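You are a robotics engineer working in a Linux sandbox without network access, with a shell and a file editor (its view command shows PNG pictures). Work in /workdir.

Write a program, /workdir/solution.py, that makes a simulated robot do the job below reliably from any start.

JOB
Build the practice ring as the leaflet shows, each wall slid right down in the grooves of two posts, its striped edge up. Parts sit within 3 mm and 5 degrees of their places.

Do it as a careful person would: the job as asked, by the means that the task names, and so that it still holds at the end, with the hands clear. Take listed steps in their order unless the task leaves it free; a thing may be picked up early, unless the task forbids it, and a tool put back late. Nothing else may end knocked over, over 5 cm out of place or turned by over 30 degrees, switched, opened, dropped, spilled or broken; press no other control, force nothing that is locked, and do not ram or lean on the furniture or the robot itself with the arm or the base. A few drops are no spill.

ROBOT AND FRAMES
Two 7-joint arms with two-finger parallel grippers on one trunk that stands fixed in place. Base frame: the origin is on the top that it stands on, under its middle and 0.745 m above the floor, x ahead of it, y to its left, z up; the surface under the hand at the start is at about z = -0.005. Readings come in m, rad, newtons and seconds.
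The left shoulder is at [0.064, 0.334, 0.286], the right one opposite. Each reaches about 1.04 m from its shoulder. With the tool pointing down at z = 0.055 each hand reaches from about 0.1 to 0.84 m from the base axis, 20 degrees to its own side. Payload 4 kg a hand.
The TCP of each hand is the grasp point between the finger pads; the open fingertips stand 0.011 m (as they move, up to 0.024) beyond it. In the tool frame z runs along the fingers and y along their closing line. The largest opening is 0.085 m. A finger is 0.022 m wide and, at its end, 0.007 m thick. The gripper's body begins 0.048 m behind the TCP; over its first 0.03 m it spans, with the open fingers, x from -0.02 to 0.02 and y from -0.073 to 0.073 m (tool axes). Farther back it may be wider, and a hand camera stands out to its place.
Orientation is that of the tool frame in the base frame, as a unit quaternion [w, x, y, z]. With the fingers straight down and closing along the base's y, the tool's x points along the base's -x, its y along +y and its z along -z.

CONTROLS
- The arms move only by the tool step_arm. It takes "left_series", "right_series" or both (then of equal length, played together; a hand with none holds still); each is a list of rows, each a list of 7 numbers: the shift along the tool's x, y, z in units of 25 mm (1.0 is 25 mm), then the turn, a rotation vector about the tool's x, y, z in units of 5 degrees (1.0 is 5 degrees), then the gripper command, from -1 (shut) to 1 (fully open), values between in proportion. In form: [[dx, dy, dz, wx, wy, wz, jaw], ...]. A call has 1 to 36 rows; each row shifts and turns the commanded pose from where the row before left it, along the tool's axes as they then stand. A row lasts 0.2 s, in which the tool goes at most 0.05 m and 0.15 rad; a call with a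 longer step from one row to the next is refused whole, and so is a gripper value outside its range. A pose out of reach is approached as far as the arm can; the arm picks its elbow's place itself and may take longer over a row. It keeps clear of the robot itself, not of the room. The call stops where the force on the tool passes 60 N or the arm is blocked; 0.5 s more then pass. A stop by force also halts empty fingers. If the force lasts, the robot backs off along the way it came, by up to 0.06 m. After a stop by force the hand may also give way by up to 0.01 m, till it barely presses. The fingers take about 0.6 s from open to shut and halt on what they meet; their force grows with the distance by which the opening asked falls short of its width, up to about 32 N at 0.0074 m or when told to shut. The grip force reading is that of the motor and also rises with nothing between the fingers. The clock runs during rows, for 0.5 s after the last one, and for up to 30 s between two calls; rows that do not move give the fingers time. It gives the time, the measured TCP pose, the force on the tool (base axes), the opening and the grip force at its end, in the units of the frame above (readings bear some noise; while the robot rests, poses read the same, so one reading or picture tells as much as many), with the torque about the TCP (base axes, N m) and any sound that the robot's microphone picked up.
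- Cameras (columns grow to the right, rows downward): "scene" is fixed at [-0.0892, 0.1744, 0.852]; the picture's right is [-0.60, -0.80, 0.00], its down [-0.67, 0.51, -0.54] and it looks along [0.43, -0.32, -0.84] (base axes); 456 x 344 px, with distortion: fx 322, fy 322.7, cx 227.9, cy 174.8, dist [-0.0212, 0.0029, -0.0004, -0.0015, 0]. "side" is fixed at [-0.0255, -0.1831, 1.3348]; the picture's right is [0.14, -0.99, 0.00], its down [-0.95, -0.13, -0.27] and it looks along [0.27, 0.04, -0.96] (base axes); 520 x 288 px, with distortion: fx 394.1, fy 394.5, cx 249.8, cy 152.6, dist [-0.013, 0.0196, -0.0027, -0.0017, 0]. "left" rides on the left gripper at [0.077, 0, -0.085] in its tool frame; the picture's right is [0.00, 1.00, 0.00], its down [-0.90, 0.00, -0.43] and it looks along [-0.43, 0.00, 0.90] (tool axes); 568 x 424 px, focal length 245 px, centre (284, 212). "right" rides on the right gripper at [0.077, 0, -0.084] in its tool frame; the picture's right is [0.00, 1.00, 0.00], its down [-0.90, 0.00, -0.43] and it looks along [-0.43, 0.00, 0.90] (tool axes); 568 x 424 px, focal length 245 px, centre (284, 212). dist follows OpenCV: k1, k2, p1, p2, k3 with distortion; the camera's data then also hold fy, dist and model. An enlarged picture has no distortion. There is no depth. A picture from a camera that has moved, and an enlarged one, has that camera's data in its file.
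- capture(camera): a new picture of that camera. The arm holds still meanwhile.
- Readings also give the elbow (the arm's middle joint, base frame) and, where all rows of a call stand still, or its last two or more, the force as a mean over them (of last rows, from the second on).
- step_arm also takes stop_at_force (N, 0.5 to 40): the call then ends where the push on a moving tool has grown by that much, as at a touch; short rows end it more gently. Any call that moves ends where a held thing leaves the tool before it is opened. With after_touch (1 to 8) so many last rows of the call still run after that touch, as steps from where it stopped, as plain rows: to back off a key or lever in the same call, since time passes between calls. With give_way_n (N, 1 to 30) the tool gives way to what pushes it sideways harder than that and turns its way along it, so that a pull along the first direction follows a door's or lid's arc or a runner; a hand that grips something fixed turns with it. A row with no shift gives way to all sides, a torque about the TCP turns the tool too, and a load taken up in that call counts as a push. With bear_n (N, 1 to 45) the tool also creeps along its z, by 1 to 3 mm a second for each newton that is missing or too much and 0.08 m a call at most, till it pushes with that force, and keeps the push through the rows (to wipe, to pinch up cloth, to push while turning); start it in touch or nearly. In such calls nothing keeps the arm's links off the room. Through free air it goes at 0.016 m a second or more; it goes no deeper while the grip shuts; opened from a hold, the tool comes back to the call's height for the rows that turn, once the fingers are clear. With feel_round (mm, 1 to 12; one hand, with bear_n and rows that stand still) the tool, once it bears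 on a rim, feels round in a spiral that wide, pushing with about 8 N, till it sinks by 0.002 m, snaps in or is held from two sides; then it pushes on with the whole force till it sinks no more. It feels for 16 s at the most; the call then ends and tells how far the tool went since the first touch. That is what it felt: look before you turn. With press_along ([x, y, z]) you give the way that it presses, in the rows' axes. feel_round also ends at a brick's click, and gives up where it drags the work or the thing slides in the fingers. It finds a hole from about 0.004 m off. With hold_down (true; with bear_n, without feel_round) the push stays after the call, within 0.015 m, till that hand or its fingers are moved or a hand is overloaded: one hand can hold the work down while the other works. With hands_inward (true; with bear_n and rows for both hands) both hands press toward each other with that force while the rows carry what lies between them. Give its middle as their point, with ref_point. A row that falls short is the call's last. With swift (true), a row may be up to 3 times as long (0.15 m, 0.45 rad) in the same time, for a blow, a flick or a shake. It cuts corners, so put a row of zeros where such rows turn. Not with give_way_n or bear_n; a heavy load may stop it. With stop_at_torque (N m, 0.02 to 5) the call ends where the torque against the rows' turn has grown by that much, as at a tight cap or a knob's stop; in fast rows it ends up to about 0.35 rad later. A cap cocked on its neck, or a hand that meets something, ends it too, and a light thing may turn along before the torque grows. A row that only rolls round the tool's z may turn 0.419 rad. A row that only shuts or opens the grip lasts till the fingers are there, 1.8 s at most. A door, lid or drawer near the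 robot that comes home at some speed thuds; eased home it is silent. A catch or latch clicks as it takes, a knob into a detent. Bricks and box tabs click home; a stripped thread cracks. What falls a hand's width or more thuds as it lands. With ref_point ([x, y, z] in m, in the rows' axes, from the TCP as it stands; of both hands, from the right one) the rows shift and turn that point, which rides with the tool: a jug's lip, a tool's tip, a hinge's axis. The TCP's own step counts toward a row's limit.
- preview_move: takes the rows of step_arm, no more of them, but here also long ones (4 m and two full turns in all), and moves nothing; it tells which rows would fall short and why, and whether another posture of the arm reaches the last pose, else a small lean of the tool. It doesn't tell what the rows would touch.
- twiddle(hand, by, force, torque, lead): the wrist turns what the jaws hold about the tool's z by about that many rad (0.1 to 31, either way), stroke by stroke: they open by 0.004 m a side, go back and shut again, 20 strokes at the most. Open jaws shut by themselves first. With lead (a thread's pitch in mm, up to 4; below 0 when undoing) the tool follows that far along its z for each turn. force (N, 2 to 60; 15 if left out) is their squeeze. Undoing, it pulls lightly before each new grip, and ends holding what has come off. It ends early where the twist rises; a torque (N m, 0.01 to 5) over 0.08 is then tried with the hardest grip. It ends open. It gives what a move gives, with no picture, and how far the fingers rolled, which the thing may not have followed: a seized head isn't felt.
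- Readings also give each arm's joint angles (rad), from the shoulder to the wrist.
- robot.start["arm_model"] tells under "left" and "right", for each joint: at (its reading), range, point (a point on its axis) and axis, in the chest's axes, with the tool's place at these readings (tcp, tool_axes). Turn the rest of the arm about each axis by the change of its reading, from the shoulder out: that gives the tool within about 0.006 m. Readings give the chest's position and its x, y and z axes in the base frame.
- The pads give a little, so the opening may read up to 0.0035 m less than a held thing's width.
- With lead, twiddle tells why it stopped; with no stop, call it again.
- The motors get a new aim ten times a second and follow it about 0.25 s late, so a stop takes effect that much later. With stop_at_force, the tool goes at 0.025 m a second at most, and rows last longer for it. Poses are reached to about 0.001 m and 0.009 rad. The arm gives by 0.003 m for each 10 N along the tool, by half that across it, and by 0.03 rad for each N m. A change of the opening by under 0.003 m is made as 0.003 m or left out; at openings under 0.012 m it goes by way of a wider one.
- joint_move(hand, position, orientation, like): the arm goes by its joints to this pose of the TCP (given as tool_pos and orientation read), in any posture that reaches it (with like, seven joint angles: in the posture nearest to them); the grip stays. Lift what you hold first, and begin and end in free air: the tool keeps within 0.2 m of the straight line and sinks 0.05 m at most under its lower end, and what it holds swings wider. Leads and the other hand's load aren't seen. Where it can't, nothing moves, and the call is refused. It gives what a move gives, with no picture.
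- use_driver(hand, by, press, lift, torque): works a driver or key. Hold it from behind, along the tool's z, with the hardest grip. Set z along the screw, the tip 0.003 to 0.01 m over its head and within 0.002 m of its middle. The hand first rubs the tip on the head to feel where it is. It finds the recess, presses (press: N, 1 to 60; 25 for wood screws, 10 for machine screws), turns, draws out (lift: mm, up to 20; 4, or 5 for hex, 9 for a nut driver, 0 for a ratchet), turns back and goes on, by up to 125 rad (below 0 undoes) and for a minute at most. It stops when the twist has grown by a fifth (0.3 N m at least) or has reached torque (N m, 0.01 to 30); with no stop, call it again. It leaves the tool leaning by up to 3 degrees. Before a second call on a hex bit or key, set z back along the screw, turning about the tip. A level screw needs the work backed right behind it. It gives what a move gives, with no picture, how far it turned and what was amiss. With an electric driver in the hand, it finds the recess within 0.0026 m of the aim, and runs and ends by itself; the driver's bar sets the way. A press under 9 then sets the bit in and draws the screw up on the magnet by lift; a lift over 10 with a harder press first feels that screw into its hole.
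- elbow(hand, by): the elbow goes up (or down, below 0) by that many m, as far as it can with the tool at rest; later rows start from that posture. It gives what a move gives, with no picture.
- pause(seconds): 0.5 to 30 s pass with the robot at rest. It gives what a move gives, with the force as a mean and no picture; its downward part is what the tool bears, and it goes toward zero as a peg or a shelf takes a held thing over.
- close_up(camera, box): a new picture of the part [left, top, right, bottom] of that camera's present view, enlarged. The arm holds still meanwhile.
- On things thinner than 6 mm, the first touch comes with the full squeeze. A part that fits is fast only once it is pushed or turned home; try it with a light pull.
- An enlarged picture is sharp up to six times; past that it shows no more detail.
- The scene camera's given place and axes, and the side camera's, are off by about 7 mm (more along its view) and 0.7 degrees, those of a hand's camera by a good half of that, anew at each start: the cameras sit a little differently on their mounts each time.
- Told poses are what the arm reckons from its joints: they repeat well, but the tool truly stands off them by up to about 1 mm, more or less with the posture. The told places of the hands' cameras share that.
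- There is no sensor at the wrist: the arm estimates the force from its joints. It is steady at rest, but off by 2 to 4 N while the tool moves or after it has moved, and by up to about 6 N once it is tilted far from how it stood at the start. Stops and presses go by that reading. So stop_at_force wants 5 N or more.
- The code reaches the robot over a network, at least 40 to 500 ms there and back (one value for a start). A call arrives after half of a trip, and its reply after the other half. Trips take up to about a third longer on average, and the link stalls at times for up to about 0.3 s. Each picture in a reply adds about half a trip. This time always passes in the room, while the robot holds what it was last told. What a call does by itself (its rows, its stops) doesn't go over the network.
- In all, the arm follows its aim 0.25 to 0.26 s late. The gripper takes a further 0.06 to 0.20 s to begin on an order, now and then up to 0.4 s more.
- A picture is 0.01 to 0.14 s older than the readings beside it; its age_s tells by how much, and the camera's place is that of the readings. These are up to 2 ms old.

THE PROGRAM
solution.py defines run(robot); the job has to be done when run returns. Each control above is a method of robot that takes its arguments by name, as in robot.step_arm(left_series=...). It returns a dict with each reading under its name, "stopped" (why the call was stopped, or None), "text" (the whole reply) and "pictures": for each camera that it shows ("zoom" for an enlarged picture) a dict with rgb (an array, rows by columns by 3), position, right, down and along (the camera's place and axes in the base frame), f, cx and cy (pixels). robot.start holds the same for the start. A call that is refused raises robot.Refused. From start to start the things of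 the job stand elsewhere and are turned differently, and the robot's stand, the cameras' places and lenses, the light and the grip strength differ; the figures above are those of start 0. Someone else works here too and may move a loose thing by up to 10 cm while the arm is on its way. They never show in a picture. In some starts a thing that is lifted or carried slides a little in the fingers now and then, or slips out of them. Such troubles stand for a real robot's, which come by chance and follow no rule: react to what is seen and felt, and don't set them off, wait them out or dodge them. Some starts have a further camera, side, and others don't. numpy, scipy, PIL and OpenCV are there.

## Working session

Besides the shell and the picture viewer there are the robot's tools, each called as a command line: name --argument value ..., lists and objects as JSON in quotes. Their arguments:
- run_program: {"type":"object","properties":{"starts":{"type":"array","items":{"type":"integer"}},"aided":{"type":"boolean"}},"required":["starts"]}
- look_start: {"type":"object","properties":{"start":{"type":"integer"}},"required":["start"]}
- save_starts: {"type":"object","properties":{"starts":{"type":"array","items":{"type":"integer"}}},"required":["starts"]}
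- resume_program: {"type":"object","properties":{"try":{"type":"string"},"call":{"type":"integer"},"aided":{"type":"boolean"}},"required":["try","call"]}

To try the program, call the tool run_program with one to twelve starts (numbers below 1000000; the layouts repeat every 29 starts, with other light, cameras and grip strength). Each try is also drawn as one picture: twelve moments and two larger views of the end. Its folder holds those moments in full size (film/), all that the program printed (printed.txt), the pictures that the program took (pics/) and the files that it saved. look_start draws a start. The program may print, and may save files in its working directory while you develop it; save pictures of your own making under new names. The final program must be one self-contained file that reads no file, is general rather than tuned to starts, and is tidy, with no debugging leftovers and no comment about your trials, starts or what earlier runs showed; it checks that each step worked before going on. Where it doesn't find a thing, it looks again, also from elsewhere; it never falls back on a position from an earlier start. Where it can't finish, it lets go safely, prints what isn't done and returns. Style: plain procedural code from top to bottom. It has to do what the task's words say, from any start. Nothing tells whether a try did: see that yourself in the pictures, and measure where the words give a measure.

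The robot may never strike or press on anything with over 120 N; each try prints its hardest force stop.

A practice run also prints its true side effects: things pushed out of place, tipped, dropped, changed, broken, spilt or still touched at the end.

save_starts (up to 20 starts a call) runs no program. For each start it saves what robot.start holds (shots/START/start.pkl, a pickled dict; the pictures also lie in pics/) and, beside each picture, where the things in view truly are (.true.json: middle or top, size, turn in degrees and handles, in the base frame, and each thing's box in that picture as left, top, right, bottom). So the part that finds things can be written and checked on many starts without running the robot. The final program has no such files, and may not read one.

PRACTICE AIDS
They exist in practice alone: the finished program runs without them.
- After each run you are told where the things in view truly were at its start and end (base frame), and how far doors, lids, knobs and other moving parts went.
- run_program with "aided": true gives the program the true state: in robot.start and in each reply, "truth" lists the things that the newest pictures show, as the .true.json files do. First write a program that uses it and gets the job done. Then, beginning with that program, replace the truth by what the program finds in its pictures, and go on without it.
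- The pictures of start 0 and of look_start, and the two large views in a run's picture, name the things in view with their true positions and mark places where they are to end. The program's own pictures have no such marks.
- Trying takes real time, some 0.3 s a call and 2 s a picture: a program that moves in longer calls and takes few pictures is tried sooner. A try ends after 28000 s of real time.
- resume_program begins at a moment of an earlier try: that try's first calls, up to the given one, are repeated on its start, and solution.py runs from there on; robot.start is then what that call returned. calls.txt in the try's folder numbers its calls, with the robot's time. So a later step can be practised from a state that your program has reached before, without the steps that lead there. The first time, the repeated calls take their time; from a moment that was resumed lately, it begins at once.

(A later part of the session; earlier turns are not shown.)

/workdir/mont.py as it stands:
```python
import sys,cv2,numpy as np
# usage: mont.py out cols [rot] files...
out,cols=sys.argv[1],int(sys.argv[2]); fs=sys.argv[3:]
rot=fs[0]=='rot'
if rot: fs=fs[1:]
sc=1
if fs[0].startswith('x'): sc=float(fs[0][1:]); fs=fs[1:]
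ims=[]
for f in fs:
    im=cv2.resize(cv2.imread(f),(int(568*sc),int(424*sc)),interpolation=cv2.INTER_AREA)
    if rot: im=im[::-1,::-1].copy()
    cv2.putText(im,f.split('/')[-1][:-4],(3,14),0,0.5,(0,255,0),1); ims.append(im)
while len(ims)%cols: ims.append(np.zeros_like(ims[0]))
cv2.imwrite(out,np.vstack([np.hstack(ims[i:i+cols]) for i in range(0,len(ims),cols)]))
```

run_program --starts '[1,5,6,18,25,4]' --aided true

```text
start 1: the program ran to its end; ended at 82 s after 48 calls; force stops 0; side effects: none; picture: runs/008_start1/film.png
truly, at the start (base frame, m): practice ring board middle [0.223, 0.075, 0.016], turned -78.0 degrees; corner post middle [-0.028, 0.27, 0.033], turned 26.0 degrees; ring wall middle [0.279, -0.123, 0.036], turned -10.0 degrees; corner post middle [0.061, 0.227, 0.033], turned -116.0 degrees; ring wall middle [0.273, -0.158, 0.036], turned -10.0 degrees; corner post middle [0.165, 0.243, 0.033], turned 167.0 degrees; ring wall middle [0.267, -0.193, 0.036], turned -10.0 degrees; corner post middle [0.192, 0.352, 0.033], turned -156.0 degrees; ring wall middle [0.261, -0.229, 0.036], turned -10.0 degrees; pit lid middle [0.254, 0.308, 0.004], turned -149.0 degrees; small yellow tyre middle [0.252, 0.403, 0.003], turned 178.0 degrees; leaflet middle [0.474, 0.126, 0.128], turned -73.0 degrees; wall holder middle [0.27, -0.176, 0.009], turned -100.0 degrees
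truly, at the end (base frame, m): practice ring board middle [0.223, 0.075, 0.016], turned -78.0 degrees; corner post middle [-0.028, 0.27, 0.033], turned 26.0 degrees; ring wall middle [0.279, -0.123, 0.036], turned -10.0 degrees; corner post middle [0.061, 0.227, 0.033], turned -116.0 degrees; ring wall middle [0.273, -0.158, 0.036], turned -10.0 degrees; corner post middle [0.165, 0.243, 0.033], turned 167.0 degrees; ring wall middle [0.267, -0.193, 0.036], turned -10.0 degrees; corner post middle [0.192, 0.352, 0.033], turned -156.0 degrees; ring wall middle [0.261, -0.229, 0.036], turned -10.0 degrees; pit lid middle [0.254, 0.308, 0.004], turned -149.0 degrees; small yellow tyre middle [0.252, 0.403, 0.003], turned 178.0 degrees

start 5: the program ran to its end; ended at 43 s after 25 calls; force stops 0; side effects: none; picture: runs/008_start5/film.png
truly, at the start (base frame, m): practice ring board middle [0.44, -0.444, 0.019], turned -135.0 degrees; corner post middle [0.233, -0.395, 0.036], turned -31.0 degrees; ring wall middle [0.566, -0.613, 0.039], turned 19.0 degrees; corner post middle [0.223, -0.332, 0.036], turned 130.0 degrees; ring wall middle [0.578, -0.647, 0.039], turned 19.0 degrees; corner post middle [0.338, -0.27, 0.036], turned -27.0 degrees; ring wall middle [0.589, -0.681, 0.039], turned 19.0 degrees; corner post middle [0.282, -0.256, 0.036], turned -31.0 degrees; ring wall middle [0.601, -0.715, 0.039], turned 19.0 degrees; pit lid middle [0.439, -0.19, 0.007], turned -50.0 degrees; small yellow tyre middle [0.458, -0.075, 0.006], turned 15.0 degrees; wall holder middle [0.584, -0.664, 0.012], turned -71.0 degrees; leaflet middle [0.381, 0.206, 0.132], turned -52.0 degrees; steel thumb nut middle [0.352, -0.07, 0.006],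 turned 128.0 degrees; steel thumb nut middle [0.318, -0.027, 0.006], turned 128.0 degrees; white gear middle [0.283, -0.087, 0.007], turned -52.0 degrees
truly, at the end (base frame, m): practice ring board middle [0.44, -0.444, 0.019], turned -135.0 degrees; corner post middle [0.233, -0.395, 0.036], turned -31.0 degrees; ring wall middle [0.566, -0.613, 0.039], turned 19.0 degrees; corner post middle [0.223, -0.332, 0.036], turned 130.0 degrees; ring wall middle [0.578, -0.647, 0.039], turned 19.0 degrees; corner post middle [0.338, -0.27, 0.036], turned -27.0 degrees; ring wall middle [0.589, -0.681, 0.039], turned 19.0 degrees; corner post middle [0.282, -0.256, 0.036], turned -31.0 degrees; ring wall middle [0.601, -0.715, 0.039], turned 19.0 degrees; pit lid middle [0.439, -0.19, 0.007], turned -50.0 degrees; small yellow tyre middle [0.458, -0.075, 0.006], turned 15.0 degrees
follow short left None [ -1.1  -0.7 -12.3  -6.    4.    0. ]

start 6: the program ran to its end; ended at 47 s after 25 calls; force stops 0; side effects: none; picture: runs/008_start6/film.png
truly, at the start (base frame, m): practice ring board middle [0.406, -0.451, 0.019], turned 123.0 degrees; corner post middle [0.277, -0.345, 0.036], turned -54.0 degrees; ring wall middle [0.552, -0.597, 0.039], turned 0.0 degrees; corner post middle [0.349, -0.231, 0.036], turned -150.0 degrees; ring wall middle [0.552, -0.633, 0.039], turned 0.0 degrees; corner post middle [0.449, -0.24, 0.036], turned 62.0 degrees; ring wall middle [0.552, -0.669, 0.039], turned 0.0 degrees; corner post middle [0.268, -0.153, 0.036], turned -107.0 degrees; ring wall middle [0.552, -0.705, 0.039], turned 0.0 degrees; pit lid middle [0.404, -0.194, 0.007], turned -107.0 degrees; small yellow tyre middle [0.334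, -0.297, 0.006], turned -96.0 degrees; steel thumb nut middle [0.347, -0.057, 0.006], turned 120.0 degrees; steel thumb nut middle [0.319, -0.009, 0.006], turned 120.0 degrees; leaflet middle [0.414, 0.214, 0.132], turned -60.0 degrees; wall holder middle [0.552, -0.651, 0.012], turned -90.0 degrees; white gear middle [0.276, -0.063, 0.007], turned -60.0 degrees
truly, at the end (base frame, m): practice ring board middle [0.406, -0.451, 0.019], turned 123.0 degrees; corner post middle [0.277, -0.345, 0.036], turned -54.0 degrees; ring wall middle [0.552, -0.597, 0.039], turned 0.0 degrees; corner post middle [0.349, -0.231, 0.036], turned -150.0 degrees; ring wall middle [0.552, -0.633, 0.039], turned 0.0 degrees; corner post middle [0.449, -0.24, 0.036], turned 62.0 degrees; ring wall middle [0.552, -0.669, 0.039], turned 0.0 degrees; corner post middle [0.268, -0.153, 0.036], turned -107.0 degrees; ring wall middle [0.552, -0.705, 0.039], turned 0.0 degrees; pit lid middle [0.404, -0.194, 0.007], turned -107.0 degrees; small yellow tyre middle [0.334, -0.297, 0.006], turned -96.0 degrees

start 18: the program ran to its end; ended at 82 s after 48 calls; force stops 0; side effects: none; picture: runs/008_start18/film.png
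truly, at the start (base frame, m): practice ring board middle [0.252, 0.123, 0.017], turned -9.0 degrees; corner post middle [0.271, 0.287, 0.034], turned 126.0 degrees; ring wall middle [0.293, -0.104, 0.037], turned -17.0 degrees; corner post middle [0.236, 0.342, 0.034], turned 23.0 degrees; ring wall middle [0.282, -0.138, 0.037], turned -17.0 degrees; corner post middle [0.405, 0.295, 0.034], turned -124.0 degrees; ring wall middle [0.272, -0.172, 0.037], turned -17.0 degrees; corner post middle [0.354, 0.278, 0.034], turned 29.0 degrees; ring wall middle [0.261, -0.207, 0.037], turned -17.0 degrees; pit lid middle [0.459, 0.269, 0.005], turned -77.0 degrees; small yellow tyre middle [0.422, 0.065, 0.004], turned 112.0 degrees; leaflet middle [0.608, 0.067, 0.129], turned -103.0 degrees; wall holder middle [0.277, -0.155, 0.01], turned -107.0 degrees; steel thumb nut middle [0.496, 0.435, 0.004], turned 77.0 degrees; white gear middle [0.439, 0.479, 0.005], turned -103.0 degrees; steel thumb nut middle [0.508, 0.489, 0.004], turned 77.0 degrees
truly, at the end (base frame, m): practice ring board middle [0.252, 0.123, 0.017], turned -9.0 degrees; corner post middle [0.271, 0.287, 0.034], turned 126.0 degrees; ring wall middle [0.293, -0.104, 0.037], turned -17.0 degrees; corner post middle [0.236, 0.342, 0.034], turned 23.0 degrees; ring wall middle [0.282, -0.138, 0.037], turned -17.0 degrees; corner post middle [0.405, 0.295, 0.034], turned -124.0 degrees; ring wall middle [0.272, -0.172, 0.037], turned -17.0 degrees; corner post middle [0.354, 0.278, 0.034], turned 29.0 degrees; ring wall middle [0.261, -0.207, 0.037], turned -17.0 degrees; pit lid middle [0.459, 0.269, 0.005], turned -77.0 degrees; small yellow tyre middle [0.422, 0.065, 0.004], turned 112.0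 degrees

start 25: the program ran to its end; ended at 79 s after 48 calls; force stops 0; side effects: none; picture: runs/008_start25/film.png
truly, at the start (base frame, m): practice ring board middle [0.295, -0.052, 0.014], turned -95.0 degrees; corner post middle [0.084, 0.006, 0.031], turned 1.0 degrees; ring wall middle [0.204, -0.256, 0.034], turned 8.0 degrees; corner post middle [0.336, 0.225, 0.031], turned -79.0 degrees; ring wall middle [0.209, -0.292, 0.034], turned 8.0 degrees; corner post middle [0.275, 0.108, 0.031], turned -164.0 degrees; ring wall middle [0.215, -0.328, 0.034], turned 8.0 degrees; corner post middle [0.188, 0.134, 0.031], turned -29.0 degrees; ring wall middle [0.22, -0.363, 0.034], turned 8.0 degrees; pit lid middle [0.387, 0.142, 0.002], turned -98.0 degrees; small yellow tyre middle [0.311, 0.158, 0.001], turned 57.0 degrees; leaflet middle [0.535, -0.119, 0.126], turned -95.0 degrees; wall holder middle [0.212, -0.31, 0.007], turned -82.0 degrees
truly, at the end (base frame, m): practice ring board middle [0.295, -0.052, 0.014], turned -95.0 degrees; corner post middle [0.084, 0.006, 0.031], turned 1.0 degrees; ring wall middle [0.204, -0.256, 0.034], turned 8.0 degrees; corner post middle [0.336, 0.225, 0.031], turned -79.0 degrees; ring wall middle [0.209, -0.292, 0.034], turned 8.0 degrees; corner post middle [0.275, 0.108, 0.031], turned -164.0 degrees; ring wall middle [0.215, -0.328, 0.034], turned 8.0 degrees; corner post middle [0.188, 0.134, 0.031], turned -29.0 degrees; ring wall middle [0.22, -0.363, 0.034], turned 8.0 degrees; pit lid middle [0.387, 0.142, 0.002], turned -98.0 degrees; small yellow tyre middle [0.311, 0.158, 0.001], turned 57.0 degrees

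start 4: the program ran to its end; ended at 93 s after 49 calls; force stops 0; side effects: none; picture: runs/008_start4/film.png
truly, at the start (base frame, m): practice ring board middle [0.289, -0.019, 0.011], turned -102.0 degrees; corner post middle [0.245, 0.171, 0.028], turned -47.0 degrees; ring wall middle [0.282, -0.226, 0.031], turned -3.0 degrees; corner post middle [0.329, 0.3, 0.028], turned -6.0 degrees; ring wall middle [0.28, -0.262, 0.031], turned -3.0 degrees; corner post middle [0.423, 0.156, 0.028], turned 2.0 degrees; ring wall middle [0.279, -0.298, 0.031], turned -3.0 degrees; corner post middle [0.316, 0.166, 0.028], turned 55.0 degrees; ring wall middle [0.277, -0.334, 0.031], turned -3.0 degrees; pit lid middle [0.37, 0.223, -0.001], turned 32.0 degrees; small yellow tyre middle [0.17, 0.247, -0.002], turned -104.0 degrees; leaflet middle [0.584, -0.018, 0.123], turned -97.0 degrees; wall holder middle [0.279, -0.28, 0.004], turned -93.0 degrees
truly, at the end (base frame, m): practice ring board middle [0.289, -0.019, 0.011], turned -102.0 degrees; corner post middle [0.245, 0.171, 0.028], turned -47.0 degrees; ring wall middle [0.282, -0.226, 0.031], turned -3.0 degrees; corner post middle [0.329, 0.3, 0.028], turned -6.0 degrees; ring wall middle [0.28, -0.262, 0.031], turned -3.0 degrees; corner post middle [0.423, 0.156, 0.028], turned 2.0 degrees; ring wall middle [0.279, -0.298, 0.031], turned -3.0 degrees; corner post middle [0.316, 0.166, 0.028], turned 55.0 degrees; ring wall middle [0.277, -0.334, 0.031], turned -3.0 degrees; pit lid middle [0.37, 0.223, -0.001], turned 32.0 degrees; small yellow tyre middle [0.17, 0.247, -0.002], turned -104.0 degrees
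follow short left None [-1.1 -0.6 -9.9 -4.   4.   0. ]
```

```bash
cd /workdir; cat runs/008_start1/log.txt runs/008_start5/log.txt | tr -s ' '; grep -c " no " runs/008*/log.txt; python3 mont.py v/a.png 4 x0.85 $(ls runs/008_start1/pics/*.png | grep -v 000_)
```

```text
left [0.38 0.16 0.7 ] True [-0.113, -0.211, -0.309, 0.986, -0.272, 1.585, 0.18] 0.0
right [ 0.42 -0.3 0.7 ] True [-1.229, -0.297, -0.548, 0.986, -0.654, 1.696, 0.408] 0.0
left [0.25 0.07 0.23] True [0.482, 0.162, -0.515, 1.993, 0.094, 1.011, 2.232] -2.33
left [0.31 0.14 0.24] True [0.105, 0.154, -0.23, 1.988, -0.339, 1.114, 1.972] -1.83
left [0.2 0.1 0.34] True [0.278, -0.192, -0.567, 1.885, -0.115, 1.332, 0.187] 0.0
left [0.23 0.04 0.21] True [0.412, 0.321, -0.628, 1.908, 0.031, 1.042, -1.171] 1.04
left [0.2 0.01 0.24] True [0.993, 0.333, -0.354, 1.745, 0.232, 1.278, -2.691] 2.53
left [0.25 0.2 0.4 ] True [0.536, -0.199, -0.044, 1.733, -0.007, 1.607, 0.995] -0.97
left [0.2 0.17 0.4 ] True [0.274, -0.258, -0.386, 1.752, -0.096, 1.632, -0.651] 0.85
left [0.38 0.16 0.7 ] True [0.347, -0.19, -0.079, 0.979, -0.068, 1.574, 0.047] 0.0
right [0.21 0.1 0.23] True [1.004, 0.447, -0.333, 1.585, 0.154, 1.14, -2.457] -2.31
right [0.12 0.11 0.24] True [1.312, 0.44, -0.532, 1.642, 0.597, 1.25, -1.991] -1.63
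right [0.21 0.04 0.34] True [0.541, 0.229, -0.812, 1.566, 0.185, 1.33, -0.182] 0.0
right [0.25 0.1 0.21] True [0.756, 0.705, -0.895, 1.457, 0.663, 1.393, 0.586] 1.06
right [0.29 0.1 0.24] True [0.44, 0.925, -1.285, 1.265, 0.672, 1.595, 1.859] 2.46
right [ 0.42 -0.3 0.7 ] True [-0.653, -0.215, -0.375, 0.974, -0.316, 1.606, 0.204] 0.0
left [0.35 0.12 0.7 ] True [0.693, -0.208, 0.037, 1.007, 0.037, 1.553, -0.016] 0.0
right [ 0.36 -0.53 0.7 ] True [-0.161, -0.213, 0.223, 0.993, 0.173, 1.576, -0.108] 0.0
right [ 0.46 -0.43 0.23] True [-0.215, 0.328, 0.042, 1.724, -0.017, 1.087, -2.3] -2.32
right [ 0.46 -0.34 0.25] True [0.098, 0.314, -0.195, 1.759, 0.443, 1.162, -1.908] -1.68
right [ 0.41 -0.43 0.35] True [-0.447, 0.061, -0.161, 1.677, 0.009, 1.314, -0.012] 0.0
right [ 0.47 -0.47 0.21] True [-0.449, 0.476, -0.34, 1.606, 0.318, 1.204, 0.843] 1.06
right [ 0.47 -0.51 0.24] True [-0.908, 0.597, -0.691, 1.422, 0.213, 1.381, 2.21] 2.48
right [ 0.36 -0.53 0.7 ] True [-1.223, -0.211, -0.328, 0.983, -0.279, 1.588, 0.185] 0.0
runs/008_start1/log.txt:0
runs/008_start18/log.txt:0
runs/008_start25/log.txt:0
runs/008_start4/log.txt:0
runs/008_start5/log.txt:0
runs/008_start6/log.txt:0
```

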